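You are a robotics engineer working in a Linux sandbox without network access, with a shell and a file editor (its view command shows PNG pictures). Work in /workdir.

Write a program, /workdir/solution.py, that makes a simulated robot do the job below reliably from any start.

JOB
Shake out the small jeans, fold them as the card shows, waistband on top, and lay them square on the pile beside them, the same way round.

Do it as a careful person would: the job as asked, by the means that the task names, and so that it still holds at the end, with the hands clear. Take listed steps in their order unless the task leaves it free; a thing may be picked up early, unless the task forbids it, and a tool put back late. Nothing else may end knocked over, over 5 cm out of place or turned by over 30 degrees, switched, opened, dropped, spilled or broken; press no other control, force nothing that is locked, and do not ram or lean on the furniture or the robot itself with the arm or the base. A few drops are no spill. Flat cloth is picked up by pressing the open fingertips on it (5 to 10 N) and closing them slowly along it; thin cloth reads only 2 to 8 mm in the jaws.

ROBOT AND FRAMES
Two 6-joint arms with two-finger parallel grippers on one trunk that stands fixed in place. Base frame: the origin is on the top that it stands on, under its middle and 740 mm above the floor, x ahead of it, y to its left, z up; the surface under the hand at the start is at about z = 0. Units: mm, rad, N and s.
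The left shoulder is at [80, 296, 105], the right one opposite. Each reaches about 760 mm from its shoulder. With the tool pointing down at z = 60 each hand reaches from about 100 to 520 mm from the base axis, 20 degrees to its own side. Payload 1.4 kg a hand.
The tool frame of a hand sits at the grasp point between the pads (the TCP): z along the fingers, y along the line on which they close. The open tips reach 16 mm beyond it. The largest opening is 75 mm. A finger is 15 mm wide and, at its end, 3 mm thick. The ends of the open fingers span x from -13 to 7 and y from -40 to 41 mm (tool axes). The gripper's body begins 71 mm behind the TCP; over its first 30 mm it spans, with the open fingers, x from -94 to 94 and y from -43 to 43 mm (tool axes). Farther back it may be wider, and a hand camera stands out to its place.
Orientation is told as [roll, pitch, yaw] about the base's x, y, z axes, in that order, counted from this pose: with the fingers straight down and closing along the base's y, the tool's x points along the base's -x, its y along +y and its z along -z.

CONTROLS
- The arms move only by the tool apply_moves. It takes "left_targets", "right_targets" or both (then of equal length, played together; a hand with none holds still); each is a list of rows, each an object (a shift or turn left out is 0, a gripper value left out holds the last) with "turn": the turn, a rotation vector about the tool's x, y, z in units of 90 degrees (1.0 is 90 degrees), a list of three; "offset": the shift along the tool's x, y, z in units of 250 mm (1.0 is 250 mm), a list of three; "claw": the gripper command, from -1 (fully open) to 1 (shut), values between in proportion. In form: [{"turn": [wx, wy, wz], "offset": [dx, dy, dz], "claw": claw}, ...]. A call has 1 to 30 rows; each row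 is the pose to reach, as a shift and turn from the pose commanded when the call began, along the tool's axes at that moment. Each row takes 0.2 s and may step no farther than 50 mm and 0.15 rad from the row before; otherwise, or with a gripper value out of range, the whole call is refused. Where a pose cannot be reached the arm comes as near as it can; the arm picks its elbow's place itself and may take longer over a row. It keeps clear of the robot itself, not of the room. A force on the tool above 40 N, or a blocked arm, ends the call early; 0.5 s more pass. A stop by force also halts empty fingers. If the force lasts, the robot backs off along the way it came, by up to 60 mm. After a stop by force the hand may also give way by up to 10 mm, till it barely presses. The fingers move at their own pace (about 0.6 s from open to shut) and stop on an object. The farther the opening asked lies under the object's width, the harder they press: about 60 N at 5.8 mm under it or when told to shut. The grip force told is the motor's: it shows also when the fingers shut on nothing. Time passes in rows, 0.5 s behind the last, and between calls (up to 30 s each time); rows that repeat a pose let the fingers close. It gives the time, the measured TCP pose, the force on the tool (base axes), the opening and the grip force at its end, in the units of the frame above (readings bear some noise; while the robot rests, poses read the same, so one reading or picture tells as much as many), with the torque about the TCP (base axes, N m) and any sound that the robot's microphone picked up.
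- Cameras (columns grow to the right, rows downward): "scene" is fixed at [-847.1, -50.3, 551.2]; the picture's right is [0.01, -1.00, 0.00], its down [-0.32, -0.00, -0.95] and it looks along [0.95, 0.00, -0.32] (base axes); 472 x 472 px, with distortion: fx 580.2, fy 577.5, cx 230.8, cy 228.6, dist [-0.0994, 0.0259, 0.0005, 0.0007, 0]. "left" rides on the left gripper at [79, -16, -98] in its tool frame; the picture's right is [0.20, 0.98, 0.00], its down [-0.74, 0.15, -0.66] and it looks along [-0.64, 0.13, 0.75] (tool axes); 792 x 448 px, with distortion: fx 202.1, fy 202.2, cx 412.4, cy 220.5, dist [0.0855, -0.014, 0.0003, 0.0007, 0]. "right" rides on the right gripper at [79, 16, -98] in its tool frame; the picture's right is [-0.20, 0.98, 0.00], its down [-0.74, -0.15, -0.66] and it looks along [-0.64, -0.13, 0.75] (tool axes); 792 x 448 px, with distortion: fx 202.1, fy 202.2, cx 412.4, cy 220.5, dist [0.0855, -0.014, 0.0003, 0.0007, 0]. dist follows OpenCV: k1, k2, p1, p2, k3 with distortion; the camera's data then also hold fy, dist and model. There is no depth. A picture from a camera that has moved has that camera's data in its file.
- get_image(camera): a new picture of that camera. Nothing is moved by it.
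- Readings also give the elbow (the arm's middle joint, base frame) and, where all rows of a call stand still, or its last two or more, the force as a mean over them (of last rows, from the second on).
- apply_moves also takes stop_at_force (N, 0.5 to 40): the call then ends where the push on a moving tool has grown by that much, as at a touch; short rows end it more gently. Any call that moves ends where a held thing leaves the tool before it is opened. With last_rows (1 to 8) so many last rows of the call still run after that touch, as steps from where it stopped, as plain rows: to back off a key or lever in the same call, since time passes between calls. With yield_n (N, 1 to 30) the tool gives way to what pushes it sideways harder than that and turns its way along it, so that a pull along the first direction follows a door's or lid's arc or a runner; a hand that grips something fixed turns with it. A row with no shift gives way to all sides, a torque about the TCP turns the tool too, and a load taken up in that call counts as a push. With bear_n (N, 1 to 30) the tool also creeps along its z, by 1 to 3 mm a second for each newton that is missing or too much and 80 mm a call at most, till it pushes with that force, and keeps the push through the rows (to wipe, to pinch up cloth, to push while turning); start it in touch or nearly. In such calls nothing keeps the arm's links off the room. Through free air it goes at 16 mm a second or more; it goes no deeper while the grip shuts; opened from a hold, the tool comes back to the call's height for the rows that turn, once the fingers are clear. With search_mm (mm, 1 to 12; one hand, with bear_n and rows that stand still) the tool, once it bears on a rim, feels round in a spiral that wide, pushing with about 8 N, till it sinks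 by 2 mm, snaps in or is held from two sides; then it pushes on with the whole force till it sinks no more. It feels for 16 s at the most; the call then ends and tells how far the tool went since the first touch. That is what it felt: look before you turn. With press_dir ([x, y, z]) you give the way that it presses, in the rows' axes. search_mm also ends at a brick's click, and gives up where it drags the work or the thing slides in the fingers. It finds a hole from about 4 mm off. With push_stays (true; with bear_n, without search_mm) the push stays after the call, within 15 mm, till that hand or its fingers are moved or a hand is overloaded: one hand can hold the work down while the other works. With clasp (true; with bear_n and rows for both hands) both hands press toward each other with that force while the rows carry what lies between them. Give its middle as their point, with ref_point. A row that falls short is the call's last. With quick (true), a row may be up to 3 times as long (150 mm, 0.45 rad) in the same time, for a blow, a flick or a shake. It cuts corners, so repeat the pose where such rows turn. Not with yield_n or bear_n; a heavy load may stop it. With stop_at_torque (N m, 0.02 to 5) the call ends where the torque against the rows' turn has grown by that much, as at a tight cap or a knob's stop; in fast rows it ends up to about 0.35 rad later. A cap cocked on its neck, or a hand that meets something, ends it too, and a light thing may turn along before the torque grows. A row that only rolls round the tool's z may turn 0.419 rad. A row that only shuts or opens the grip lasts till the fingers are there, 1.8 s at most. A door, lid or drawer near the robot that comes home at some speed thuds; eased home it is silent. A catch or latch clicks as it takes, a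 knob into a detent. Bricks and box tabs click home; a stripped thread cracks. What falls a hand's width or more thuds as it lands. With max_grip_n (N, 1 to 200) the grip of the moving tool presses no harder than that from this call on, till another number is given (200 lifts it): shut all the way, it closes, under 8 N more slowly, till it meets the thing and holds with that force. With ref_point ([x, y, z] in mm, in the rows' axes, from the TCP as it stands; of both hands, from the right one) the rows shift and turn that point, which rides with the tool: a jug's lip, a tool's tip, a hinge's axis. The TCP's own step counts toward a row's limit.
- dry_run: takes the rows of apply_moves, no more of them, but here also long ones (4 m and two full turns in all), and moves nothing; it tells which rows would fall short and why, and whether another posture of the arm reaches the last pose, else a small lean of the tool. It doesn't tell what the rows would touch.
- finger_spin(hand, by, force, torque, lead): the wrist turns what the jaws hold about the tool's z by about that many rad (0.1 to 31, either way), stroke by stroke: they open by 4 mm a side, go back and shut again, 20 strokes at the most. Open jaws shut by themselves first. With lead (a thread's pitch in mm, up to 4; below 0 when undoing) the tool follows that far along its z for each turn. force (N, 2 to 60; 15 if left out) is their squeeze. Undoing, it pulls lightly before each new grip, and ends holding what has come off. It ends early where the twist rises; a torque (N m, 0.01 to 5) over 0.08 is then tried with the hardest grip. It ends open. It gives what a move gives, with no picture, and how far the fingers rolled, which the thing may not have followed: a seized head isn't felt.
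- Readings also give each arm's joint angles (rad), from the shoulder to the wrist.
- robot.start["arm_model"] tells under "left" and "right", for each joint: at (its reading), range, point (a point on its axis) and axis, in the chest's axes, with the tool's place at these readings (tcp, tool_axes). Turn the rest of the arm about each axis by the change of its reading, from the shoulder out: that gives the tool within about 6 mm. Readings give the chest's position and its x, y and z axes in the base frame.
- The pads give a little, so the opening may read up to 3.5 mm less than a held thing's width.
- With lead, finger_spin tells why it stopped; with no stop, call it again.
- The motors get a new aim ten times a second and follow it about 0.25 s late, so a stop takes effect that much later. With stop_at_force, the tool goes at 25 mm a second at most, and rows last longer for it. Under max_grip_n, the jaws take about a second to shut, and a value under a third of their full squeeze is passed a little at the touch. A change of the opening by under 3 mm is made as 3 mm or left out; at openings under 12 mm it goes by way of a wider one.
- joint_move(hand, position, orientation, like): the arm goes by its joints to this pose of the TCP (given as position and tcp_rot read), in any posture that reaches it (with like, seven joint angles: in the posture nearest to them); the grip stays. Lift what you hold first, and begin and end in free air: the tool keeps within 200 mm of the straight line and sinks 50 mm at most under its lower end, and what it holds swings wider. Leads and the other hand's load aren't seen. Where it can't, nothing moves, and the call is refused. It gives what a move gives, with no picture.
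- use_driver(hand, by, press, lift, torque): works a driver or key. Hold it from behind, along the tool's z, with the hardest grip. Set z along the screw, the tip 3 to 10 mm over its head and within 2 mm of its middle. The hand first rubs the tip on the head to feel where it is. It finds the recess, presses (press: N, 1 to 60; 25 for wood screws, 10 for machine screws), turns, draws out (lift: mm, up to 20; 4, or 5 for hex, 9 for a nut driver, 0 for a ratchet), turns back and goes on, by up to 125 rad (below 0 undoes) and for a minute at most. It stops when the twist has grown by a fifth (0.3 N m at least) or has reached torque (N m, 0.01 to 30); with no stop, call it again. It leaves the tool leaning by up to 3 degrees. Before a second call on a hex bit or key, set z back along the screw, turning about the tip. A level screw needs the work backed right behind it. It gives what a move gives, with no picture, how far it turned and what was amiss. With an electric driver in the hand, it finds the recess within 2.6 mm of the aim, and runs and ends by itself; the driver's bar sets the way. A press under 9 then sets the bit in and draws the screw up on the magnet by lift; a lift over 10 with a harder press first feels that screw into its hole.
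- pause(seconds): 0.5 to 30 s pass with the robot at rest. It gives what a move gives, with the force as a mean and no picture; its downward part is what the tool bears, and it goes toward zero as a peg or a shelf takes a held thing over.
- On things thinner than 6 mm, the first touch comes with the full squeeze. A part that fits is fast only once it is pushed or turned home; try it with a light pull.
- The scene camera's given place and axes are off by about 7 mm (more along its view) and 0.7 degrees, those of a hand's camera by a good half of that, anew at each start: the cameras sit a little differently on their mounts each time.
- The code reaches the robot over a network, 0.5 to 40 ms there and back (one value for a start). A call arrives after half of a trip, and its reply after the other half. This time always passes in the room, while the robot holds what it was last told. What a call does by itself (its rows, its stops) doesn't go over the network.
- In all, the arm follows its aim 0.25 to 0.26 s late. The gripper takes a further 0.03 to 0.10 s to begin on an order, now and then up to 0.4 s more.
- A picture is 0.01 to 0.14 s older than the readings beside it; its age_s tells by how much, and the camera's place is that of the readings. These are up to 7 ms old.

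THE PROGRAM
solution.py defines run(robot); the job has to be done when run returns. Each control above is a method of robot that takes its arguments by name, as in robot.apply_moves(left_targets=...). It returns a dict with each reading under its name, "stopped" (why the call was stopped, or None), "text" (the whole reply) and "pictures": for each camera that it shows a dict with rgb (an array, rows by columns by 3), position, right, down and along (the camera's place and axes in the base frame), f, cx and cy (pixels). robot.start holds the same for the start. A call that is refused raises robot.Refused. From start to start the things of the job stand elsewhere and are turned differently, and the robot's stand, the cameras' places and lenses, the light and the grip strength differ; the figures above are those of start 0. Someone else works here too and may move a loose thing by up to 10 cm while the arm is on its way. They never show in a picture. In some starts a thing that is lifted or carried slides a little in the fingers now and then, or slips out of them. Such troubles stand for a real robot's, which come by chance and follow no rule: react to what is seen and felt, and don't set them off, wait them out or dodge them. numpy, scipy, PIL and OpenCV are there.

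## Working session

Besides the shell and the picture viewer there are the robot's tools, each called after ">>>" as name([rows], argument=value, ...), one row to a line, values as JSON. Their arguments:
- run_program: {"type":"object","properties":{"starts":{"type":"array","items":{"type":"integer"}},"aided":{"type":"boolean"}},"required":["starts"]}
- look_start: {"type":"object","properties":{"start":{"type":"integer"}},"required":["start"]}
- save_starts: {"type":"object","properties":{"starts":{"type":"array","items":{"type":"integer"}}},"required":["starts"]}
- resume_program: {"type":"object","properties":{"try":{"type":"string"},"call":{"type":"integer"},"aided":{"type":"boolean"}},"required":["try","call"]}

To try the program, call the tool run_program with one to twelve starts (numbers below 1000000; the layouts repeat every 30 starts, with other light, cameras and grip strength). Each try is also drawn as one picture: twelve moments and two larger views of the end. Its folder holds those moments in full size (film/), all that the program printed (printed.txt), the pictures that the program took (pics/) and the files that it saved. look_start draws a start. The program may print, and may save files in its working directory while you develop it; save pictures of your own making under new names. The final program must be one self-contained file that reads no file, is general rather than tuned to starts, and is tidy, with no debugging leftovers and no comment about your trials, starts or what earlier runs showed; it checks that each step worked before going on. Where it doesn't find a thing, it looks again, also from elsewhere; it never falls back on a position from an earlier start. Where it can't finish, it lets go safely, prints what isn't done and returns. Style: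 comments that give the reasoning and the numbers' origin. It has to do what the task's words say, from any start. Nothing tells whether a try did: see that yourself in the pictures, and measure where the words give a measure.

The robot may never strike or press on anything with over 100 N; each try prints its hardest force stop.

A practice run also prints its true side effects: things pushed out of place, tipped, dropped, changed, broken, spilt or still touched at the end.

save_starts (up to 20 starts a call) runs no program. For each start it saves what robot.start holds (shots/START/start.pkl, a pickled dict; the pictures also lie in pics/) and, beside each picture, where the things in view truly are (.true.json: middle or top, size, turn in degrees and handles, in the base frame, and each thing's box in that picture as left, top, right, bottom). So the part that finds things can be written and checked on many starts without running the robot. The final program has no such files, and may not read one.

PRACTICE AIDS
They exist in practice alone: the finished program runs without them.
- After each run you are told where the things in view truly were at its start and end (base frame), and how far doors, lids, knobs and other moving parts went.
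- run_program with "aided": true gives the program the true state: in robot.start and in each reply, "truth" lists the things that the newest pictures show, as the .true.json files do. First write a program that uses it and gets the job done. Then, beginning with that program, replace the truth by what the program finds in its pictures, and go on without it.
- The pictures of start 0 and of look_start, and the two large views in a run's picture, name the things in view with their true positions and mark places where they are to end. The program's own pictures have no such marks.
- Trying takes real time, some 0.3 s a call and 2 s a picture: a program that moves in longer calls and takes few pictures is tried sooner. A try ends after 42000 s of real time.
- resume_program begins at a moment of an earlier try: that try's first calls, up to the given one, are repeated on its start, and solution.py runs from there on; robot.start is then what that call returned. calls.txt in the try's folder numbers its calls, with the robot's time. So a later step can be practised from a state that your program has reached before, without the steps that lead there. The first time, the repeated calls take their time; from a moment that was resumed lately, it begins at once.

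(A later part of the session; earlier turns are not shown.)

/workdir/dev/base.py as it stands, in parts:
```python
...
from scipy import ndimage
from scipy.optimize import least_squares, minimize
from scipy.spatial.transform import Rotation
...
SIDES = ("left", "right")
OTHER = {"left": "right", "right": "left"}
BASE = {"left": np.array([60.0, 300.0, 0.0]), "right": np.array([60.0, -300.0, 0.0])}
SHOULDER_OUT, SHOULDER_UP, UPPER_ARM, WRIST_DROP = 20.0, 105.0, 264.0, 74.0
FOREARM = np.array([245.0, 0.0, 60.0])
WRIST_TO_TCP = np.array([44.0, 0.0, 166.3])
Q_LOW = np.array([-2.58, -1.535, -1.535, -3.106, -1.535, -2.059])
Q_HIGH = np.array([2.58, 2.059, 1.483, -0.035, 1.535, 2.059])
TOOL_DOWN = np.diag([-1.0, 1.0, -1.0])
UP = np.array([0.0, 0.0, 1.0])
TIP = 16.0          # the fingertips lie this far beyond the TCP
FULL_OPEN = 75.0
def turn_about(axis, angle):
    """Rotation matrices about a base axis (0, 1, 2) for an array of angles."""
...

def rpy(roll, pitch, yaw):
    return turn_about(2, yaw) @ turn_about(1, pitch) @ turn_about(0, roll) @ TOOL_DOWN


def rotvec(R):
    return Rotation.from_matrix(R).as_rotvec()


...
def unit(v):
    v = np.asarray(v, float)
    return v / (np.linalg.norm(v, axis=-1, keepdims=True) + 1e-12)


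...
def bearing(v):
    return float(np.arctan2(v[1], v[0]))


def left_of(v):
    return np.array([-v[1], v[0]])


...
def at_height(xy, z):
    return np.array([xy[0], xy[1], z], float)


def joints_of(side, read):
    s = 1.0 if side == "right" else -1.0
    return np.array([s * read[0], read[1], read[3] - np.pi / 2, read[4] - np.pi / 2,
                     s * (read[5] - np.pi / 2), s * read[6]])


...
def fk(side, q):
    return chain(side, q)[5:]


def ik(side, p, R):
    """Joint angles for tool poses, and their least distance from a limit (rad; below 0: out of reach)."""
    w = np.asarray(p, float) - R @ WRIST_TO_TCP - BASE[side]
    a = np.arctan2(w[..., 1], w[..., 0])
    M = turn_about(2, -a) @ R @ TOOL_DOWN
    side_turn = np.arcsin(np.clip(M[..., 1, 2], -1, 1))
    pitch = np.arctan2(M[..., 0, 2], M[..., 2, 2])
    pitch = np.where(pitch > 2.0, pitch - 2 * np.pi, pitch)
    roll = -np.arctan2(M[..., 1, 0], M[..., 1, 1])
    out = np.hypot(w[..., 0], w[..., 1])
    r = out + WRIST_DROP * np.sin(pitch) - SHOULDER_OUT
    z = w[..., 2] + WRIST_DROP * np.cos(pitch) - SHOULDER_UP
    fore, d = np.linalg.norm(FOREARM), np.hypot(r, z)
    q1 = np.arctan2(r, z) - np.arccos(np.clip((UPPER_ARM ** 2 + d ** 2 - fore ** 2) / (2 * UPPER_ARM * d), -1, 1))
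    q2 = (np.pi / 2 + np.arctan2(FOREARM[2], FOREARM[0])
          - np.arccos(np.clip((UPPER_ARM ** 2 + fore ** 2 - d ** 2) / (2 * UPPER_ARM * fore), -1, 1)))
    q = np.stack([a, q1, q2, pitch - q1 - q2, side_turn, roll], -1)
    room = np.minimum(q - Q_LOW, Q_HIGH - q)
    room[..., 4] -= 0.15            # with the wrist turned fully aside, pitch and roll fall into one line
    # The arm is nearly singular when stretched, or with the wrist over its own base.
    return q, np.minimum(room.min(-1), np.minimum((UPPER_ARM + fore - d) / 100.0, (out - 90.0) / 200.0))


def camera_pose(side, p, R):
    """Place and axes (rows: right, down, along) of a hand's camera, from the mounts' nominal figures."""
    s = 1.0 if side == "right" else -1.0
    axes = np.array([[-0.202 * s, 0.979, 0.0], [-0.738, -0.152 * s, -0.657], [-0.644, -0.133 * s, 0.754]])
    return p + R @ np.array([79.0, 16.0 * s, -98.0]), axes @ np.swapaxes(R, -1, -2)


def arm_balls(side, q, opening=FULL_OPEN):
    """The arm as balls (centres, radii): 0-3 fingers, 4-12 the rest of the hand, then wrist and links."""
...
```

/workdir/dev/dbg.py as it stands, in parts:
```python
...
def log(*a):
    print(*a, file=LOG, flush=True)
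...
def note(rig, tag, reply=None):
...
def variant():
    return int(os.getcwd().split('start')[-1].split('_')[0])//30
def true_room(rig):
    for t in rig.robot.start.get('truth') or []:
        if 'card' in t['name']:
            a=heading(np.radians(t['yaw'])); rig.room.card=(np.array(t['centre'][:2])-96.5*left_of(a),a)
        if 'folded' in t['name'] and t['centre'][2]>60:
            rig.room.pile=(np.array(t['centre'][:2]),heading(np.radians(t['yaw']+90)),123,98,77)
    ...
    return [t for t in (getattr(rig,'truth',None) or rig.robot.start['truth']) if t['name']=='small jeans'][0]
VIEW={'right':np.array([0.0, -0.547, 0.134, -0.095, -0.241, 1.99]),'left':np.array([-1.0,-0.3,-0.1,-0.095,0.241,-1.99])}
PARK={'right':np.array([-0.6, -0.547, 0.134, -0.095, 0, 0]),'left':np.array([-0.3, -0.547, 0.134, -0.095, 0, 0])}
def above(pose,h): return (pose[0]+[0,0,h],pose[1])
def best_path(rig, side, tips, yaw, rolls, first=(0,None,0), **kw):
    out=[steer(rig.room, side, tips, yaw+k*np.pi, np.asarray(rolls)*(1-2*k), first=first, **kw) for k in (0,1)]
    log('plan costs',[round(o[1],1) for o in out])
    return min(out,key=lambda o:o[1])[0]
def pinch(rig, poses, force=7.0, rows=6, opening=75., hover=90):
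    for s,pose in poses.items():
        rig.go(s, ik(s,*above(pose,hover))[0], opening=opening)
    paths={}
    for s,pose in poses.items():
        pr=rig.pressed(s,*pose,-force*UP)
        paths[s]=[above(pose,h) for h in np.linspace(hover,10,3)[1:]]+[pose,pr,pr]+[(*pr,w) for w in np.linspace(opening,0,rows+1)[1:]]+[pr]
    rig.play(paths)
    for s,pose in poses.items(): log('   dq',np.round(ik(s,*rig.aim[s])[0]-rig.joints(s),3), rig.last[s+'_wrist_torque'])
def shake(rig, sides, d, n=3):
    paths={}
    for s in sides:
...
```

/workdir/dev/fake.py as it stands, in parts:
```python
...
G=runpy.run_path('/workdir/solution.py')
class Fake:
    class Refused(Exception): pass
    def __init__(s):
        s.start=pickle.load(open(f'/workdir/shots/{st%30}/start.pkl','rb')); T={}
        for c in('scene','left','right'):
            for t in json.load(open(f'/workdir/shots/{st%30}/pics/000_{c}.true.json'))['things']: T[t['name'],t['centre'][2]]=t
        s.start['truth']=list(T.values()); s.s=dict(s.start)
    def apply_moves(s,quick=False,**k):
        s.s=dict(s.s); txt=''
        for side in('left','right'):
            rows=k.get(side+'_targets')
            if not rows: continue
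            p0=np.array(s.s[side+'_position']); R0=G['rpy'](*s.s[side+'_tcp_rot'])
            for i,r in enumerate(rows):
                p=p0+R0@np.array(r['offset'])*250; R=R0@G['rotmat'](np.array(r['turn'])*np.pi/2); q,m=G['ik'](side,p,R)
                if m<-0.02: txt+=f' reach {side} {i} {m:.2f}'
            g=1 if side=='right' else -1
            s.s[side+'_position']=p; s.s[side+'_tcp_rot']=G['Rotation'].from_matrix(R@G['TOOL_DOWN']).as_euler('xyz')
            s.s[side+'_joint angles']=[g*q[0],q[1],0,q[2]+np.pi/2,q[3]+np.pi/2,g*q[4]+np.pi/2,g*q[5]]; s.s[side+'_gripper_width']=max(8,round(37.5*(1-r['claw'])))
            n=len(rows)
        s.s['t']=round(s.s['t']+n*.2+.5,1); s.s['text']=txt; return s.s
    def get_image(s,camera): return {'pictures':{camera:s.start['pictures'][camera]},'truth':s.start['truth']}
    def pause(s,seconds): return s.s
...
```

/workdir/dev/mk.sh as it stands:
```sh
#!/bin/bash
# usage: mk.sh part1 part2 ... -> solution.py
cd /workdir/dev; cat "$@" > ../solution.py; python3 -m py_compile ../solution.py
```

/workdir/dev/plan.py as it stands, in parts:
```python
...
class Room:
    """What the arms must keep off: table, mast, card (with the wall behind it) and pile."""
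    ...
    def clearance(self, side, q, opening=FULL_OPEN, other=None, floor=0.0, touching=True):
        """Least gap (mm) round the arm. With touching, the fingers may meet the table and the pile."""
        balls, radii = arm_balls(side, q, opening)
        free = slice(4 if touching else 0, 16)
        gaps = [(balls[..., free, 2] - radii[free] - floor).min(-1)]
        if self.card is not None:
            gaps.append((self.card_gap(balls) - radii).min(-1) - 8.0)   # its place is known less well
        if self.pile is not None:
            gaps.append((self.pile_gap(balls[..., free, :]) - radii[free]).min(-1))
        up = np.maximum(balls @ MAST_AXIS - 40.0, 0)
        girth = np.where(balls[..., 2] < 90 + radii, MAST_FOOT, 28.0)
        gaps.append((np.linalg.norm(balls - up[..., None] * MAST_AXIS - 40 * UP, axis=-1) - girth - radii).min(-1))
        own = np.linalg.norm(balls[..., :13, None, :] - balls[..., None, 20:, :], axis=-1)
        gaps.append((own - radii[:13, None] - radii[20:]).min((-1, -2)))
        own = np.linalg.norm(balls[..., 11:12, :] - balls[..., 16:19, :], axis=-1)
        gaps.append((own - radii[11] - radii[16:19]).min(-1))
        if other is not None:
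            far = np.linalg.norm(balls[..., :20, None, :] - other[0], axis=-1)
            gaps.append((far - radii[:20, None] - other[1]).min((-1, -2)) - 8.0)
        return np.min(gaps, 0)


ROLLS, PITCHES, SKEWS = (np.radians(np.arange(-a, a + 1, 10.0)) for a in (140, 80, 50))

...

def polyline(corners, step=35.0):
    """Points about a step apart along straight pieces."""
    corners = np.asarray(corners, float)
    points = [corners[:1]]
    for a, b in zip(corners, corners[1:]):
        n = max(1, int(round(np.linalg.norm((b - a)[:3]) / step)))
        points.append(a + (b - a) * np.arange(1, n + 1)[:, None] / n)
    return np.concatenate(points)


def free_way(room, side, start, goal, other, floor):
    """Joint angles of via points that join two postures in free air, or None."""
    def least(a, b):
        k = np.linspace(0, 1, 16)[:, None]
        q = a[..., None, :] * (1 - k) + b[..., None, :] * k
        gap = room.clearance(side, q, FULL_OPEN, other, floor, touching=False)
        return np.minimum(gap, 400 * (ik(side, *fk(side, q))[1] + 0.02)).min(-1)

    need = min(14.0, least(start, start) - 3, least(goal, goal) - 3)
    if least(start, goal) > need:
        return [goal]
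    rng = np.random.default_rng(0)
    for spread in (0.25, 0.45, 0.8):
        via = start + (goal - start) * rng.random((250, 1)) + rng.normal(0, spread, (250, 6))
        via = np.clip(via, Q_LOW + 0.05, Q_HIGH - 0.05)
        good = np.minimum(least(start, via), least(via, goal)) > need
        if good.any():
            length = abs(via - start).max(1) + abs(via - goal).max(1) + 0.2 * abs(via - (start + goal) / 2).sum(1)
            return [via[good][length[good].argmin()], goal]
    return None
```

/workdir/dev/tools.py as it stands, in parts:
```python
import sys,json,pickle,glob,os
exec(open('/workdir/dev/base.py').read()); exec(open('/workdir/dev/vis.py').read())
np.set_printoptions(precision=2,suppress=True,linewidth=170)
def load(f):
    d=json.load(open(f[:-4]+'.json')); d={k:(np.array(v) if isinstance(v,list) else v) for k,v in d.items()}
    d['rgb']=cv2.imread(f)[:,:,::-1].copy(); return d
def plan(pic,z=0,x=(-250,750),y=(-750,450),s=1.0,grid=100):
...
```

```bash
cd /workdir && cp -r dev tmp/dev_v1 && python3 - <<'E'
s=open('dev/base.py').read()
a=s.index('def ik(side'); b=s.index('def camera_pose')
new='''def tip_of(side, q):
    p, R = fk(side, q)
    return p + TIP * R[..., 2]


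def reach(side, tip, wrist):
    """Joint angles that put the fingertips at a place, given the hand's pitch and its two other wrist angles."""
    Rw = turn_about(1, wrist[..., 0])
    R = Rw @ turn_about(0, -wrist[..., 1]) @ turn_about(2, -wrist[..., 2]) @ TOOL_DOWN
    hand = R @ (WRIST_TO_TCP + TIP * UP) - Rw @ (WRIST_DROP * UP)
    t = np.asarray(tip, float) - BASE[side]
    ahead = np.sqrt(np.maximum(t[..., 0] ** 2 + t[..., 1] ** 2 - hand[..., 1] ** 2, 1.0))
    turn = np.arctan2(t[..., 1], t[..., 0]) - np.arctan2(hand[..., 1], ahead)
    r, z = ahead - hand[..., 0] - SHOULDER_OUT, t[..., 2] - hand[..., 2] - SHOULDER_UP
    fore, d = np.linalg.norm(FOREARM), np.hypot(r, z)
    shoulder = np.arctan2(r, z) - np.arccos(np.clip((UPPER_ARM ** 2 + d ** 2 - fore ** 2) / (2 * UPPER_ARM * d), -1, 1))
    elbow = (np.pi / 2 + np.arctan2(FOREARM[2], FOREARM[0])
             - np.arccos(np.clip((UPPER_ARM ** 2 + fore ** 2 - d ** 2) / (2 * UPPER_ARM * fore), -1, 1)))
    return np.stack([turn, shoulder, elbow, wrist[..., 0] - shoulder - elbow, wrist[..., 1], wrist[..., 2]], -1)


def wrist_angles(q):
    return np.stack([q[..., 1] + q[..., 2] + q[..., 3], q[..., 4], q[..., 5]], -1)


def facing(closing, tilt=0.0):
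    """The tool's turn when it closes along this bearing, with the fingers tilted from straight down towards it."""
    return rpy(tilt, 0.0, np.asarray(closing) - np.pi / 2)


'''
s=s[:a]+new+s[b:]
s=s.replace('''Q_LOW = np.array([-2.58, -1.535, -1.535, -3.106, -1.535, -2.059])
Q_HIGH = np.array([2.58, 2.059, 1.483, -0.035, 1.535, 2.059])''','''# The joints' ranges, less 0.06 rad, and less what would stretch the elbow or bring two wrist axes into line.
Q_LOW = np.array([-2.5, -1.47, -1.0, -3.04, -1.3, -2.0])
Q_HIGH = np.array([2.5, 2.0, 1.42, -0.09, 1.3, 2.0])''')
open('dev/base.py','w').write(s)
s=open('dev/plan.py').read()
a=s.index('ROLLS, PITCHES'); b=s.index('def polyline')
new='''WRIST_GRID = np.stack(np.meshgrid(np.arange(-2.6, 0.9, 0.22), np.linspace(-1.25, 1.25, 11), np.linspace(-1.95, 1.95, 17),
                                  indexing="ij"), -1)
HALF_TURN = np.diag([-1.0, -1.0, 1.0])      # the jaws grip the same when rolled by half a turn


def steer(room, side, tips, turns, weights=1.0, slack=3.0, start=None, others=None, opening=12.0):
    """Joint angles that take the fingertips along a path, and how badly they do it.

    The wrist often can't give the turns that are wanted, so weights say how much
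    each of the tool's three axes matters at each point, and slack how many mm
    the fingertips may stray. Dynamic programming over a grid of wrist angles
    finds the best way roughly; least squares then make it smooth and exact.
    """
    tips, n = np.asarray(tips, float), len(tips)
    turns, weights = np.broadcast_to(turns, (n, 3, 3)), np.broadcast_to(weights, (n, 3))
    slack = np.broadcast_to(slack, n)

    def misfit(q, i, most=np.inf):
        p, R = fk(side, q)
        other = None if others is None else (others[0] if others[0].ndim == 2 else others[0][i][..., None, :, :], others[1])
        gap = room.clearance(side, q, opening, other)
        askew = (R - turns[i]) * np.sqrt(np.minimum(weights[i], most))[..., None, :]
        return np.concatenate([(p + TIP * R[..., 2] - tips[i]) / slack[i][..., None], askew.reshape(q.shape[:-1] + (9,)),
                               np.stack([np.maximum(25 - gap, 0) / 30, np.maximum(7 - gap, 0) / 1.5], -1)], -1)

    total = 0.0 if start is None else 4 * ((WRIST_GRID - wrist_angles(start)) ** 2).sum(-1)
    back = []
    for i in range(n):
        steps = []
        for axis in range(3 if i else 0):
            moves = np.stack([ndimage.shift(total, np.eye(3)[axis] * d, order=0, cval=1e9) + 0.2 * d * d
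                              for d in (-2, -1, 0, 1, 2)])
            steps.append(moves.argmin(0) - 2)
            total = moves.min(0)
        back.append(steps)
        q = reach(side, tips[i], WRIST_GRID)
        beyond = np.maximum(np.maximum(Q_LOW - q, q - Q_HIGH), 0).sum(-1)
        near = beyond < 0.4
        cost = 400.0 + 400 * beyond
        cost[near] = np.minimum((misfit(q[near], i, 12.0)[:, 3:] ** 2).sum(-1), 300) + 100 * beyond[near]
        total = total + cost
    cell = list(np.unravel_index(total.argmin(), total.shape))
    wrist = []
    for steps in back[::-1]:
        wrist.append(WRIST_GRID[tuple(cell)])
        for axis in range(len(steps) - 1, -1, -1):
            cell[axis] -= steps[axis][tuple(cell)]
    rough = np.clip(reach(side, tips, np.array(wrist[::-1])), Q_LOW + 1e-3, Q_HIGH - 1e-3)

    every = np.arange(n)
    links = 1.5 * np.kron(np.eye(n) - np.eye(n, k=-1), np.eye(6))[6 * (start is None):]
    anchor = np.zeros(len(links))
    if start is not None:
        anchor[:6] = 1.5 * start

    def jacobian(x):
        r = misfit(x.reshape(n, 6) + 1e-4 * np.eye(7, 6)[:, None], every)
        return np.vstack([block_diag(*np.moveaxis((r[:6] - r[6]) / 1e-4, 0, -1)), links])

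    fit = least_squares(lambda x: np.r_[misfit(x.reshape(n, 6), every).ravel(), links @ x - anchor], rough.ravel(),
                        jacobian, bounds=(np.tile(Q_LOW, n), np.tile(Q_HIGH, n)), max_nfev=25, ftol=3e-3)
    return fit.x.reshape(n, 6), 2 * fit.cost


'''
s=s[:a]+new+s[b:]
s=s.replace('''        gap = room.clearance(side, q, FULL_OPEN, other, floor, touching=False)
        return np.minimum(gap, 400 * (ik(side, *fk(side, q))[1] + 0.02)).min(-1)
''','''        return room.clearance(side, q, FULL_OPEN, other, floor, touching=False).min(-1)
''')
s=s.replace("via = np.clip(via, Q_LOW + 0.05, Q_HIGH - 0.05)","via = np.clip(via, Q_LOW, Q_HIGH)")
s=s.replace('''        if other is not None:
            far =''','''        # With the wrist near the axis of the arm's base, a small step of the tool would swing the whole arm.
        out = np.stack([np.cos(q[..., 0]), np.sin(q[..., 0])], -1)
        gaps.append(((balls[..., 13, :2] - BASE[side][:2]) * out).sum(-1) - 75.0)
        if other is not None:
            far =''')
s=s.replace("other = None if others is None else (others[0] if others[0].ndim == 2 else others[0][i][..., None, :, :], others[1])",
 "other = None if others is None else (np.broadcast_to(others[0], (n,) + others[0].shape[-2:])[i], others[1])")
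s=s.replace("balls[..., :20, None, :] - other[0], axis=-1","balls[..., :20, None, :] - other[0][..., None, :, :], axis=-1")
open('dev/plan.py','w').write(s)
s=open('dev/base.py').read()
s=s.replace("from scipy.optimize import least_squares, minimize","from scipy.linalg import block_diag\nfrom scipy.optimize import least_squares, minimize")
s=s.replace('''def rpy(roll, pitch, yaw):
    return''','''def rpy(roll, pitch, yaw):
    return''')
open('dev/base.py','w').write(s)
E
cat > dev/arm.py <<'E'


# ------------------------------------------------------------------ moving
# The joints' stiffness in N mm per rad, to work out how far beyond the table
# an aim must lie for a given push.
STIFFNESS = np.array([80e3, 80e3, 80e3, 10e3, 10e3, 10e3])
ROW_MM, ROW_RAD = 49.0, 0.147       # just under the longest row allowed


class Trouble(Exception):
    """A step went wrong in a way that calls for a new look at the jeans."""


def row_sizes(side, q, mm=ROW_MM, rad=ROW_RAD):
    """How many rows each step of a joint path is worth."""
    p, R = fk(side, q)
    return np.maximum(np.linalg.norm(np.diff(p, axis=0), axis=1) / mm,
                      np.linalg.norm(rotvec(np.swapaxes(R[:-1], 1, 2) @ R[1:]), axis=1) / rad)


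def paced(paths, mm=45.0):
    """Joint paths (side: postures, equally many) cut anew into even rows; each path's first posture is left out."""
    n = len(next(iter(paths.values())))
    where = np.linspace(0, n - 1, 20 * (n - 1) + 1)
    fine = {s: np.stack([np.interp(where, np.arange(n), c) for c in np.transpose(q)], -1) for s, q in paths.items()}
    length = np.r_[0, np.max([row_sizes(s, q, mm, 0.138) for s, q in fine.items()], 0).cumsum()]
    marks = np.linspace(0, length[-1], max(int(np.ceil(length[-1])), 1) + 1)[1:]
    return {s: list(np.stack([np.interp(marks, length, c) for c in q.T], -1)) for s, q in fine.items()}


class Rig:
    """The two arms. They are commanded by joint angles, so that every row is within reach."""

    def __init__(self, robot):
        self.robot, self.room = robot, Room()
        self.last = robot.start
        self.aim = {s: self.joints(s) for s in SIDES}
        self.sent = {s: self.pose(s) for s in SIDES}        # the pose that the next rows count from
        self.opening = {s: FULL_OPEN for s in SIDES}

    def pose(self, side):
        return np.array(self.last[side + "_position"], float), rpy(*self.last[side + "_tcp_rot"])

    def tip(self, side):
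        p, R = self.pose(side)
        return p + TIP * R[:, 2]

    def joints(self, side):
        return joints_of(side, self.last[side + "_joint angles"])

    def balls(self, side):
        return arm_balls(side, self.joints(side), self.width(side))

    def width(self, side):
        return float(self.last[side + "_gripper_width"])

    def force(self, side):
        return np.array(self.last[side + "_force"], float)

    def play(self, paths, quick=False, **options):
        """Run paths (side: list of postures, or of (posture, opening)) together; steps too long are split."""
        rows = {s: [np.r_[self.aim[s], self.opening[s]]] for s in paths}
        for i in range(max(len(path) for path in paths.values())):
            ends = {}
            for s, path in paths.items():
                goal = path[min(i, len(path) - 1)]
                goal = np.r_[goal] if isinstance(goal, tuple) else np.r_[goal, rows[s][-1][6]]
                ends[s] = np.r_[rows[s][-1][:6], goal[6]], goal
            size = max(row_sizes(s, np.linspace(a[:6], b[:6], 9)).max() * 8 for s, (a, b) in ends.items())
            for s, (a, b) in ends.items():
                rows[s] += list(np.linspace(a, b, max(int(np.ceil(size / (3 if quick else 1))), 1) + 1)[1:])
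        if quick:
            options["quick"] = True
        for i in range(1, len(rows[s]), 30):
            for s in paths:
                p0, R0 = self.sent[s]
                options[s + "_targets"] = [
                    {"offset": (R0.T @ (p - p0) / 250.0).tolist(), "turn": (rotvec(R0.T @ R) / (np.pi / 2)).tolist(),
                     "claw": float(np.clip(1 - 2 * row[6] / FULL_OPEN, -1, 1))}
                    for row in rows[s][i:i + 30] for p, R in [fk(s, row[:6])]]
            self.last = self.robot.apply_moves(**options)
            note(self, "move")
            fault = self.last["stopped"] or ("out of reach" in self.last["text"] and "a pose was out of reach")
            for s in paths:
                row = rows[s][i:i + 30][-1]
                self.aim[s], self.opening[s] = self.joints(s) if fault else row[:6], row[6]
                self.sent[s] = self.pose(s) if fault else fk(s, row[:6])
            if fault:
                raise Trouble(fault)

    def follow(self, paths, mm=45.0):
        self.play(paced({s: np.vstack([self.aim[s], q]) for s, q in paths.items()}, mm))

    def way_to(self, side, goal, floor=85.0, opening=FULL_OPEN):
        """Rows of a free way to a posture, with the fingers over floor (the heap is 75 mm high)."""
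        via = free_way(self.room, side, self.aim[side], np.asarray(goal, float), self.balls(OTHER[side]), floor)
        if via is None:
            raise Trouble("no free way for the %s arm" % side)
        return [(q, opening) for q in paced({side: np.vstack([self.aim[side]] + via)})[side]]

    def go(self, side, goal, **how):
        self.play({side: self.way_to(side, goal, **how)})

    def steer(self, side, tips, turns, *how, free=False, **more):
        """A joint path from the present aim or, with free, from anywhere and with the jaws either way round."""
        more.setdefault("others", self.balls(OTHER[side]))
        if not free:
            return steer(self.room, side, tips, turns, *how, start=self.aim[side], **more)
        return min((steer(self.room, side, tips, turns @ flip, *how, **more) for flip in (np.eye(3), HALF_TURN)),
                   key=lambda way: way[1])

    def picture(self, camera):
        reply = self.robot.get_image(camera=camera)
        note(self, "picture", reply)
        return reply["pictures"][camera]


def pressed(side, q, force):
    """The aim at which a hand that rests in this posture pushes with this force (base axes)."""
    jacobian = (tip_of(side, q + 1e-4 * np.eye(6)) - tip_of(side, q)) / 1e-4
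    return np.clip(q + jacobian @ force / STIFFNESS, Q_LOW - 0.04, Q_HIGH + 0.04)
E
python3 - <<'E'
import pickle,numpy as np
exec(open('/workdir/dev/base.py').read())
for k in range(0,30,6):
    s=pickle.load(open(f'/workdir/shots/{k}/start.pkl','rb'))
    for side in SIDES:
        q=joints_of(side,s[side+'_joint angles']); p,R=fk(side,q)
        print(k,side,np.round(p-s[side+'_position'],1),np.round(rotvec(R@rpy(*s[side+'_tcp_rot']).T),3), np.abs(reach(side,tip_of(side,q),wrist_angles(q))-q).max().round(5), s['chest position'] if 'chest position' in s else '')
E
```

```text
0 left [-0.2  0.6 -0.3] [0.002 0.    0.001] 0.0 [-0.1, 0.1, 105.0]
0 right [-0.2 -0.2 -0.1] [-0.  0.  0.] 0.0 [-0.1, 0.1, 105.0]
6 left [0.2 0.1 0.1] [ 0.001 -0.002 -0.001] 0.0 [-0.0, 0.1, 104.8]
6 right [-0.  -0.1  0.2] [ 0.002 -0.001 -0.   ] 0.0 [-0.0, 0.1, 104.8]
12 left [-0.3  0.4 -0. ] [ 0.002  0.001 -0.   ] 0.0 [-0.0, 0.2, 104.9]
12 right [ 0.1  0.3 -0.5] [-0.     0.     0.002] 0.0 [-0.0, 0.2, 104.9]
18 left [0.2 0.1 0.2] [-0.001 -0.002  0.   ] 0.0 [-0.0, -0.1, 104.9]
18 right [ 0.2 -0.   0.4] [-0.    -0.002  0.   ] 0.0 [-0.0, -0.1, 104.9]
24 left [-0.1  0.1 -0.1] [-0.     0.001  0.   ] 0.0 [0.1, 0.1, 104.8]
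24 right [ 0.1 -0.3  0.1] [-0.    -0.001 -0.001] 0.0 [0.1, 0.1, 104.8]
```

```bash
cd /workdir && python3 - <<'E'
s=open('dev/dbg.py').read()
s=s[:s.index('VIEW=')]
s+='''VIEW={'right':np.array([0.0, -0.547, 0.134, -0.095, -0.241, 1.99]),'left':np.array([-1.0,-0.3,-0.1,-0.095,0.241,-1.99])}
PARK={'right':np.array([-0.6, -0.547, 0.134, -0.095, 0, 0]),'left':np.array([0.2, -0.547, 0.134, -0.095, 0, 0])}
D=np.radians
def heap_frame(rig):
    """maps layout-17 heap coordinates to this start's"""
    t=[t for t in rig.robot.start['truth'] if t['name']=='small jeans'][0]
    a0,b0=np.array([182.,-359]),np.array([294.,-16]); a,b=np.array(t['own_corners'][0][:2]),np.array(t['neck'][:2])
    th=bearing(b-a)-bearing(b0-a0); Rz=turn_about(2,th)[:2,:2]
    return (lambda p: at_height(b+Rz@(np.array(p[:2])-b0),p[2])), th
def shifted(side,q,d): return np.clip(reach(side,tip_of(side,q)+d,wrist_angles(q)),Q_LOW,Q_HIGH)
def shake(rig, side, d=(0,0,-70), n=3):
    q=rig.aim[side]; low=shifted(side,q,np.array(d))
    rig.play({side:[low,low,q,q]*n+[q,q]},quick=True)
def overview(rig,q0=0.0):
    rig.go('right',VIEW['right']+[q0,0,0,0,0,0]); rig.picture('right'); rig.picture('scene')
def report(side,q,tips,cost):
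    log('plan cost',round(cost,1),'tip err',np.linalg.norm(tip_of(side,q)-tips,axis=1).round().astype(int).tolist())
'''
open('dev/dbg.py','w').write(s)
s=open('dev/fake.py').read()
s=s.replace("q,m=G['ik'](side,p,R)\n","q,m=OLD['ik'](side,p,R)\n").replace("class Fake:","OLD=runpy.run_path('/workdir/tmp/dev_v1/base.py')\nclass Fake:")
s=s.replace("                if m<-0.02: txt+=f' reach {side} {i} {m:.2f}'\n","""                if m<-0.02: txt+=f' reach {side} {i} {m:.2f}'
                k3=3 if quick else 1
                assert np.linalg.norm(p-pp)<=50*k3 and np.linalg.norm(G['rotvec'](RR.T@R))<=.15*k3,(i,np.linalg.norm(p-pp),np.linalg.norm(G['rotvec'](RR.T@R)))
                pp,RR=p,R
""").replace("            for i,r in enumerate(rows):","            pp,RR=p0,R0; assert len(rows)<=30\n            for i,r in enumerate(rows):")
open('dev/fake.py','w').write(s)
E
cp tmp/dev_v1/base.py dev/base_v1.py; sed -i "s#/workdir/tmp/dev_v1/base.py#/workdir/dev/base_v1.py#" dev/fake.py
cat > dev/e6.py <<'E'

def run(robot):
    rig = Rig(robot); true_room(rig); V=variant()%12; side='right'
    H,th=heap_frame(rig)
    a,b=H([182,-359,0]),H([284,-338,0]); m=(a+b)/2; d=at_height(left_of(unit((b-a)[:2])),0); az=bearing(d)
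    w,tilt,off,fix,slide={0:(75,0,-8,0,0),1:(50,0,-8,0,0),2:(35,0,-8,0,0),3:(50,0,10,0,0),4:(75,0,-35,0,0),5:(50,0,-20,0,0),
        6:(50,0,-8,-1,0),7:(50,45,-12,-1,40),8:(30,55,-12,-1,40),9:(50,12,-8,-1,0),10:(75,0,-8,1,0),11:(75,0,-8,-1,0)}[V]
    tilt=D(tilt); y=d*np.cos(tilt)+UP*np.sin(tilt)
    low=m+d*off+UP*(3 if tilt<.3 else 1)
    g0=low+y*w/2; g1=g0+d*slide; g2=g1+fix*y*w/2
    arc=[g2+d*100*(1-np.cos(k))+UP*(75*np.sin(k)+22*k/np.pi) for k in np.linspace(0,np.pi,8)[1:]]
    tips=np.array([g0+80*UP,g0+40*UP,g0,g1,g2]+arc+[arc[-1]+d*20+40*UP,arc[-1]+d*30+90*UP])
    tl=np.r_[[tilt]*5,np.linspace(tilt,-D(35),8)[1:],-D(35),-D(35)]
    W=np.array([[30]*3]*5+[[10,1,1]]*9)
    q,c=rig.steer(side,tips,facing(az,tl),W,free=True); report(side,q,tips,c)
    log('hem mid',m,'d',d,'grip',g2,'end',arc[-1])
    rig.go(side,q[0],opening=w,floor=60); rig.picture(side)
    F=-UP*(7 if tilt<.3 else 4); P=lambda x:pressed(side,x,F)
    rows=[q[1],shifted(side,q[2],10*UP),q[2],P(q[2]),P(q[2])]
    if slide: rows+=[P(x) for x in np.linspace(q[2],q[3],6)]
    rig.play({side:rows}); rig.picture(side)
    rig.play({side:[(P(x),o) for x,o in zip(np.linspace(q[3],q[4],7)[1:],np.linspace(w,0,7)[1:])]+[P(q[4])]}); rig.picture(side)
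    rig.play({side:list(q[4:8])}); rig.picture(side)
    rig.play({side:list(q[8:12])}); rig.picture(side)
    rig.play({side:[(q[11],40)]*3+list(q[12:])}); rig.picture(side)
    overview(rig,-0.3)
E
dev/mk.sh base.py plan.py arm.py vis.py dbg.py e6.py; for s in 12 42 222 252 282 312 342; do python3 dev/fake.py $s 2>&1 | tail -3; echo $s $(grep -h "plan cost\|reach" tmp/fake_start$s/log.txt | cut -c1-160 | tr '\n' ' '); done; time python3 dev/fake.py 12
```

```text
12 plan cost 2.1 tip err [0, 0, 0, 0, 0, 0, 0, 0, 0, 0, 0, 0, 0, 0]
42 plan cost 2.0 tip err [0, 0, 0, 0, 0, 0, 0, 0, 0, 0, 0, 0, 0, 0]
222 plan cost 16.8 tip err [1, 1, 0, 0, 0, 0, 0, 0, 0, 0, 0, 0, 0, 0]
252 plan cost 39.6 tip err [1, 1, 0, 0, 1, 0, 0, 0, 0, 0, 0, 0, 0, 0]
282 plan cost 2.2 tip err [0, 0, 0, 0, 0, 0, 0, 0, 0, 0, 0, 0, 0, 0]
312 plan cost 2.2 tip err [0, 0, 0, 0, 0, 0, 0, 0, 0, 0, 0, 0, 0, 0]
342 plan cost 2.1 tip err [0, 0, 0, 0, 0, 0, 0, 0, 0, 0, 0, 0, 0, 0]
real	0m1.951s
user	0m2.068s
sys	0m0.242s
```

>>> run_program(starts=[12,42,72,102,132,162,192,222,252,282,312,342], aided=true)

```text
start 12: the program ran to its end; ended at 16 s after 15 calls; force stops 0; side effects: none; picture: runs/009_start12/film.png
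truly, at the start (base frame, mm): small jeans middle [217.0, -128.0, 19.0], its own corners (two of the hem, then the upper outer ends) [[225.0, -419.0, 10.0], [312.0, -153.0, 5.0], [301.0, -158.0, 8.0], [207.0, -86.0, 2.0]], the middle of its top edge [290.0, -63.0, 3.0], 39% lying open; folded small jeans middle [529.0, -516.0, 64.0], turned -45.0 degrees; folded small jeans middle [520.0, -519.0, 39.0], turned -44.0 degrees; folded small jeans middle [531.0, -516.0, 13.0], turned -46.0 degrees; jeans folding card middle [578.0, -46.0, 133.0], turned -45.0 degrees
truly, at the end (base frame, mm): small jeans middle [214.0, -124.0, 20.0], its own corners (two of the hem, then the upper outer ends) [[147.0, -176.0, 61.0], [319.0, -159.0, 4.0], [307.0, -164.0, 7.0], [210.0, -96.0, 2.0]], the middle of its top edge [291.0, -70.0, 3.0], 30% lying open; jeans folding card middle [578.0, -46.0, 133.0], turned -45.0 degrees; folded small jeans middle [529.0, -516.0, 64.0], turned -45.0 degrees; folded small jeans middle [520.0, -519.0, 39.0], turned -44.0 degrees; folded small jeans middle [531.0, -516.0, 13.0], turned -46.0 degrees

start 42: the program ran to its end; ended at 16 s after 15 calls; force stops 0; side effects: none; picture: runs/009_start42/film.png
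truly, at the start (base frame, mm): small jeans middle [217.0, -128.0, 19.0], its own corners (two of the hem, then the upper outer ends) [[225.0, -419.0, 10.0], [312.0, -153.0, 5.0], [301.0, -158.0, 8.0], [207.0, -86.0, 2.0]], the middle of its top edge [290.0, -63.0, 3.0], 39% lying open; folded small jeans middle [529.0, -516.0, 64.0], turned -45.0 degrees; folded small jeans middle [520.0, -519.0, 39.0], turned -44.0 degrees; folded small jeans middle [531.0, -516.0, 13.0], turned -46.0 degrees; jeans folding card middle [578.0, -46.0, 133.0], turned -45.0 degrees
truly, at the end (base frame, mm): small jeans middle [214.0, -121.0, 19.0], its own corners (two of the hem, then the upper outer ends) [[155.0, -188.0, 44.0], [315.0, -156.0, 5.0], [304.0, -161.0, 8.0], [208.0, -90.0, 2.0]], the middle of its top edge [290.0, -66.0, 4.0], 31% lying open; jeans folding card middle [578.0, -46.0, 133.0], turned -45.0 degrees; folded small jeans middle [529.0, -516.0, 64.0], turned -45.0 degrees; folded small jeans middle [520.0, -519.0, 39.0], turned -44.0 degrees; folded small jeans middle [531.0, -516.0, 13.0], turned -46.0 degrees

start 72: the program ran to its end; ended at 17 s after 15 calls; force stops 0; side effects: none; picture: runs/009_start72/film.png
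truly, at the start (base frame, mm): small jeans middle [217.0, -128.0, 19.0], its own corners (two of the hem, then the upper outer ends) [[225.0, -419.0, 10.0], [312.0, -153.0, 5.0], [301.0, -158.0, 8.0], [207.0, -86.0, 2.0]], the middle of its top edge [290.0, -63.0, 3.0], 39% lying open; folded small jeans middle [529.0, -516.0, 64.0], turned -45.0 degrees; folded small jeans middle [520.0, -519.0, 39.0], turned -44.0 degrees; folded small jeans middle [531.0, -516.0, 13.0], turned -46.0 degrees; jeans folding card middle [578.0, -46.0, 133.0], turned -45.0 degrees
truly, at the end (base frame, mm): small jeans middle [214.0, -120.0, 19.0], its own corners (two of the hem, then the upper outer ends) [[156.0, -194.0, 25.0], [314.0, -154.0, 5.0], [303.0, -159.0, 8.0], [208.0, -88.0, 2.0]], the middle of its top edge [290.0, -64.0, 4.0], 32% lying open; jeans folding card middle [578.0, -46.0, 133.0], turned -45.0 degrees; folded small jeans middle [529.0, -516.0, 64.0], turned -45.0 degrees; folded small jeans middle [520.0, -519.0, 39.0], turned -44.0 degrees; folded small jeans middle [531.0, -516.0, 13.0], turned -46.0 degrees

start 102: the program ran to its end; ended at 16 s after 15 calls; force stops 0; side effects: none; picture: runs/009_start102/film.png
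truly, at the start (base frame, mm): small jeans middle [217.0, -128.0, 19.0], its own corners (two of the hem, then the upper outer ends) [[225.0, -419.0, 10.0], [312.0, -153.0, 5.0], [301.0, -158.0, 8.0], [207.0, -86.0, 2.0]], the middle of its top edge [290.0, -63.0, 3.0], 39% lying open; folded small jeans middle [529.0, -516.0, 64.0], turned -45.0 degrees; folded small jeans middle [520.0, -519.0, 39.0], turned -44.0 degrees; folded small jeans middle [531.0, -516.0, 13.0], turned -46.0 degrees; jeans folding card middle [578.0, -46.0, 133.0], turned -45.0 degrees
truly, at the end (base frame, mm): small jeans middle [214.0, -123.0, 20.0], its own corners (two of the hem, then the upper outer ends) [[167.0, -211.0, 59.0], [318.0, -157.0, 4.0], [307.0, -163.0, 7.0], [210.0, -95.0, 2.0]], the middle of its top edge [291.0, -68.0, 3.0], 30% lying open; jeans folding card middle [578.0, -46.0, 133.0], turned -45.0 degrees; folded small jeans middle [529.0, -516.0, 64.0], turned -45.0 degrees; folded small jeans middle [520.0, -519.0, 39.0], turned -44.0 degrees; folded small jeans middle [531.0, -516.0, 13.0], turned -46.0 degrees

start 132: the program ran to its end; ended at 16 s after 15 calls; force stops 0; side effects: none; picture: runs/009_start132/film.png
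truly, at the start (base frame, mm): small jeans middle [217.0, -128.0, 19.0], its own corners (two of the hem, then the upper outer ends) [[225.0, -419.0, 10.0], [312.0, -153.0, 5.0], [301.0, -158.0, 8.0], [207.0, -86.0, 2.0]], the middle of its top edge [290.0, -63.0, 3.0], 39% lying open; folded small jeans middle [529.0, -516.0, 64.0], turned -45.0 degrees; folded small jeans middle [520.0, -519.0, 39.0], turned -44.0 degrees; folded small jeans middle [531.0, -516.0, 13.0], turned -46.0 degrees; jeans folding card middle [578.0, -46.0, 133.0], turned -45.0 degrees
truly, at the end (base frame, mm): small jeans middle [216.0, -130.0, 19.0], its own corners (two of the hem, then the upper outer ends) [[158.0, -200.0, 38.0], [319.0, -160.0, 5.0], [308.0, -165.0, 8.0], [210.0, -97.0, 2.0]], the middle of its top edge [291.0, -71.0, 4.0], 32% lying open; jeans folding card middle [578.0, -46.0, 133.0], turned -45.0 degrees; folded small jeans middle [529.0, -516.0, 64.0], turned -45.0 degrees; folded small jeans middle [520.0, -519.0, 39.0], turned -44.0 degrees; folded small jeans middle [531.0, -516.0, 13.0], turned -46.0 degrees

start 162: the program ran to its end; ended at 16 s after 15 calls; force stops 0; side effects: none; picture: runs/009_start162/film.png
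truly, at the start (base frame, mm): small jeans middle [217.0, -128.0, 19.0], its own corners (two of the hem, then the upper outer ends) [[225.0, -419.0, 10.0], [312.0, -153.0, 5.0], [301.0, -158.0, 8.0], [207.0, -86.0, 2.0]], the middle of its top edge [290.0, -63.0, 3.0], 39% lying open; folded small jeans middle [529.0, -516.0, 64.0], turned -45.0 degrees; folded small jeans middle [520.0, -519.0, 39.0], turned -44.0 degrees; folded small jeans middle [531.0, -516.0, 13.0], turned -46.0 degrees; jeans folding card middle [578.0, -46.0, 133.0], turned -45.0 degrees
truly, at the end (base frame, mm): small jeans middle [215.0, -125.0, 19.0], its own corners (two of the hem, then the upper outer ends) [[171.0, -200.0, 24.0], [317.0, -156.0, 5.0], [305.0, -162.0, 8.0], [209.0, -92.0, 2.0]], the middle of its top edge [290.0, -67.0, 4.0], 32% lying open; jeans folding card middle [578.0, -46.0, 133.0], turned -45.0 degrees; folded small jeans middle [529.0, -516.0, 64.0], turned -45.0 degrees; folded small jeans middle [520.0, -519.0, 39.0], turned -44.0 degrees; folded small jeans middle [531.0, -516.0, 13.0], turned -46.0 degrees

start 192: the program ran to its end; ended at 16 s after 15 calls; force stops 0; side effects: none; picture: runs/009_start192/film.png
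truly, at the start (base frame, mm): small jeans middle [217.0, -128.0, 19.0], its own corners (two of the hem, then the upper outer ends) [[225.0, -419.0, 10.0], [312.0, -153.0, 5.0], [301.0, -158.0, 8.0], [207.0, -86.0, 2.0]], the middle of its top edge [290.0, -63.0, 3.0], 39% lying open; folded small jeans middle [529.0, -516.0, 64.0], turned -45.0 degrees; folded small jeans middle [520.0, -519.0, 39.0], turned -44.0 degrees; folded small jeans middle [531.0, -516.0, 13.0], turned -46.0 degrees; jeans folding card middle [578.0, -46.0, 133.0], turned -45.0 degrees
truly, at the end (base frame, mm): small jeans middle [217.0, -137.0, 19.0], its own corners (two of the hem, then the upper outer ends) [[166.0, -206.0, 43.0], [321.0, -167.0, 5.0], [310.0, -172.0, 8.0], [211.0, -105.0, 2.0]], the middle of its top edge [292.0, -78.0, 3.0], 32% lying open; jeans folding card middle [578.0, -46.0, 133.0], turned -45.0 degrees; folded small jeans middle [529.0, -516.0, 64.0], turned -45.0 degrees; folded small jeans middle [520.0, -519.0, 39.0], turned -44.0 degrees; folded small jeans middle [531.0, -516.0, 13.0], turned -46.0 degrees

start 222: the program crashed; ended at 7 s after 5 calls; force stops 1, the hardest at 40 N; side effects: kid jeans is still touched; picture: runs/009_start222/film.png
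truly, at the start (base frame, mm): small jeans middle [217.0, -128.0, 19.0], its own corners (two of the hem, then the upper outer ends) [[225.0, -419.0, 10.0], [312.0, -153.0, 5.0], [301.0, -158.0, 8.0], [207.0, -86.0, 2.0]], the middle of its top edge [290.0, -63.0, 3.0], 39% lying open; folded small jeans middle [529.0, -516.0, 64.0], turned -45.0 degrees; folded small jeans middle [520.0, -519.0, 39.0], turned -44.0 degrees; folded small jeans middle [531.0, -516.0, 13.0], turned -46.0 degrees; jeans folding card middle [578.0, -46.0, 133.0], turned -45.0 degrees
truly, at the end (base frame, mm): small jeans middle [217.0, -128.0, 19.0], its own corners (two of the hem, then the upper outer ends) [[226.0, -418.0, 9.0], [312.0, -153.0, 5.0], [301.0, -158.0, 8.0], [207.0, -86.0, 2.0]], the middle of its top edge [290.0, -63.0, 3.0], 39% lying open; folded small jeans middle [520.0, -519.0, 39.0], turned -44.0 degrees; folded small jeans middle [529.0, -516.0, 64.0], turned -45.0 degrees; folded small jeans middle [531.0, -516.0, 13.0], turned -46.0 degrees; jeans folding card middle [578.0, -46.0, 133.0], turned -45.0 degrees
Traceback (most recent call last):
  File "solution.py", line 514, in run
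    rig.play({side:[(P(x),o) for x,o in zip(np.linspace(q[3],q[4],7)[1:],np.linspace(w,0,7)[1:])]+[P(q[4])]}); rig.picture(side)
    ~~~~~~~~^^^^^^^^^^^^^^^^^^^^^^^^^^^^^^^^^^^^^^^^^^^^^^^^^^^^^^^^^^^^^^^^^^^^^^^^^^^^^^^^^^^^^^^^^^^^^^^^^
  File "solution.py", line 387, in play
    raise Trouble(fault)
<run_path>.Trouble: stopped in row 4 (right hand): the force on the tool passed its limit at 40 N (the readings are from after the stop); the commanded pose is now the measured one

start 252: the program crashed; ended at 7 s after 5 calls; force stops 1, the hardest at 41 N; side effects: none; picture: runs/009_start252/film.png
truly, at the start (base frame, mm): small jeans middle [217.0, -128.0, 19.0], its own corners (two of the hem, then the upper outer ends) [[225.0, -419.0, 10.0], [312.0, -153.0, 5.0], [301.0, -158.0, 8.0], [207.0, -86.0, 2.0]], the middle of its top edge [290.0, -63.0, 3.0], 39% lying open; folded small jeans middle [529.0, -516.0, 64.0], turned -45.0 degrees; folded small jeans middle [520.0, -519.0, 39.0], turned -44.0 degrees; folded small jeans middle [531.0, -516.0, 13.0], turned -46.0 degrees; jeans folding card middle [578.0, -46.0, 133.0], turned -45.0 degrees
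truly, at the end (base frame, mm): small jeans middle [217.0, -128.0, 19.0], its own corners (two of the hem, then the upper outer ends) [[225.0, -419.0, 10.0], [312.0, -153.0, 5.0], [301.0, -158.0, 8.0], [207.0, -86.0, 2.0]], the middle of its top edge [290.0, -63.0, 3.0], 39% lying open; folded small jeans middle [520.0, -519.0, 39.0], turned -44.0 degrees; folded small jeans middle [529.0, -516.0, 64.0], turned -45.0 degrees; folded small jeans middle [531.0, -516.0, 13.0], turned -46.0 degrees; jeans folding card middle [578.0, -46.0, 133.0], turned -45.0 degrees
Traceback (most recent call last):
  File "solution.py", line 514, in run
    rig.play({side:[(P(x),o) for x,o in zip(np.linspace(q[3],q[4],7)[1:],np.linspace(w,0,7)[1:])]+[P(q[4])]}); rig.picture(side)
    ~~~~~~~~^^^^^^^^^^^^^^^^^^^^^^^^^^^^^^^^^^^^^^^^^^^^^^^^^^^^^^^^^^^^^^^^^^^^^^^^^^^^^^^^^^^^^^^^^^^^^^^^^
  File "solution.py", line 387, in play
    raise Trouble(fault)
<run_path>.Trouble: stopped in row 2 (right hand): the force on the tool passed its limit at 41 N (the readings are from after the stop); the commanded pose is now the measured one

start 282: the program ran to its end; ended at 16 s after 15 calls; force stops 0; side effects: none; picture: runs/009_start282/film.png
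truly, at the start (base frame, mm): small jeans middle [217.0, -128.0, 19.0], its own corners (two of the hem, then the upper outer ends) [[225.0, -419.0, 10.0], [312.0, -153.0, 5.0], [301.0, -158.0, 8.0], [207.0, -86.0, 2.0]], the middle of its top edge [290.0, -63.0, 3.0], 39% lying open; folded small jeans middle [529.0, -516.0, 64.0], turned -45.0 degrees; folded small jeans middle [520.0, -519.0, 39.0], turned -44.0 degrees; folded small jeans middle [531.0, -516.0, 13.0], turned -46.0 degrees; jeans folding card middle [578.0, -46.0, 133.0], turned -45.0 degrees
truly, at the end (base frame, mm): small jeans middle [215.0, -124.0, 19.0], its own corners (two of the hem, then the upper outer ends) [[168.0, -236.0, 27.0], [314.0, -154.0, 5.0], [303.0, -159.0, 8.0], [208.0, -88.0, 2.0]], the middle of its top edge [290.0, -64.0, 3.0], 33% lying open; jeans folding card middle [578.0, -46.0, 133.0], turned -45.0 degrees; folded small jeans middle [529.0, -516.0, 64.0], turned -45.0 degrees; folded small jeans middle [520.0, -519.0, 39.0], turned -44.0 degrees; folded small jeans middle [531.0, -516.0, 13.0], turned -46.0 degrees

start 312: the program ran to its end; ended at 16 s after 15 calls; force stops 0; side effects: none; picture: runs/009_start312/film.png
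truly, at the start (base frame, mm): small jeans middle [217.0, -128.0, 19.0], its own corners (two of the hem, then the upper outer ends) [[225.0, -419.0, 10.0], [312.0, -153.0, 5.0], [301.0, -158.0, 8.0], [207.0, -86.0, 2.0]], the middle of its top edge [290.0, -63.0, 3.0], 39% lying open; folded small jeans middle [529.0, -516.0, 64.0], turned -45.0 degrees; folded small jeans middle [520.0, -519.0, 39.0], turned -44.0 degrees; folded small jeans middle [531.0, -516.0, 13.0], turned -46.0 degrees; jeans folding card middle [578.0, -46.0, 133.0], turned -45.0 degrees
truly, at the end (base frame, mm): small jeans middle [208.0, -106.0, 20.0], its own corners (two of the hem, then the upper outer ends) [[139.0, -141.0, 69.0], [309.0, -151.0, 4.0], [298.0, -155.0, 7.0], [206.0, -82.0, 2.0]], the middle of its top edge [289.0, -61.0, 3.0], 29% lying open; jeans folding card middle [578.0, -46.0, 133.0], turned -45.0 degrees; folded small jeans middle [529.0, -516.0, 64.0], turned -45.0 degrees; folded small jeans middle [520.0, -519.0, 39.0], turned -44.0 degrees; folded small jeans middle [531.0, -516.0, 13.0], turned -46.0 degrees

start 342: the program ran to its end; ended at 16 s after 15 calls; force stops 0; side effects: none; picture: runs/009_start342/film.png
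truly, at the start (base frame, mm): small jeans middle [217.0, -128.0, 19.0], its own corners (two of the hem, then the upper outer ends) [[225.0, -419.0, 10.0], [312.0, -153.0, 5.0], [301.0, -158.0, 8.0], [207.0, -86.0, 2.0]], the middle of its top edge [290.0, -63.0, 3.0], 39% lying open; folded small jeans middle [529.0, -516.0, 64.0], turned -45.0 degrees; folded small jeans middle [520.0, -519.0, 39.0], turned -44.0 degrees; folded small jeans middle [531.0, -516.0, 13.0], turned -46.0 degrees; jeans folding card middle [578.0, -46.0, 133.0], turned -45.0 degrees
truly, at the end (base frame, mm): small jeans middle [221.0, -152.0, 20.0], its own corners (two of the hem, then the upper outer ends) [[178.0, -217.0, 67.0], [330.0, -175.0, 5.0], [319.0, -181.0, 8.0], [215.0, -122.0, 2.0]], the middle of its top edge [294.0, -89.0, 3.0], 31% lying open; jeans folding card middle [578.0, -46.0, 133.0], turned -45.0 degrees; folded small jeans middle [529.0, -516.0, 64.0], turned -45.0 degrees; folded small jeans middle [520.0, -519.0, 39.0], turned -44.0 degrees; folded small jeans middle [531.0, -516.0, 13.0], turned -46.0 degrees
```

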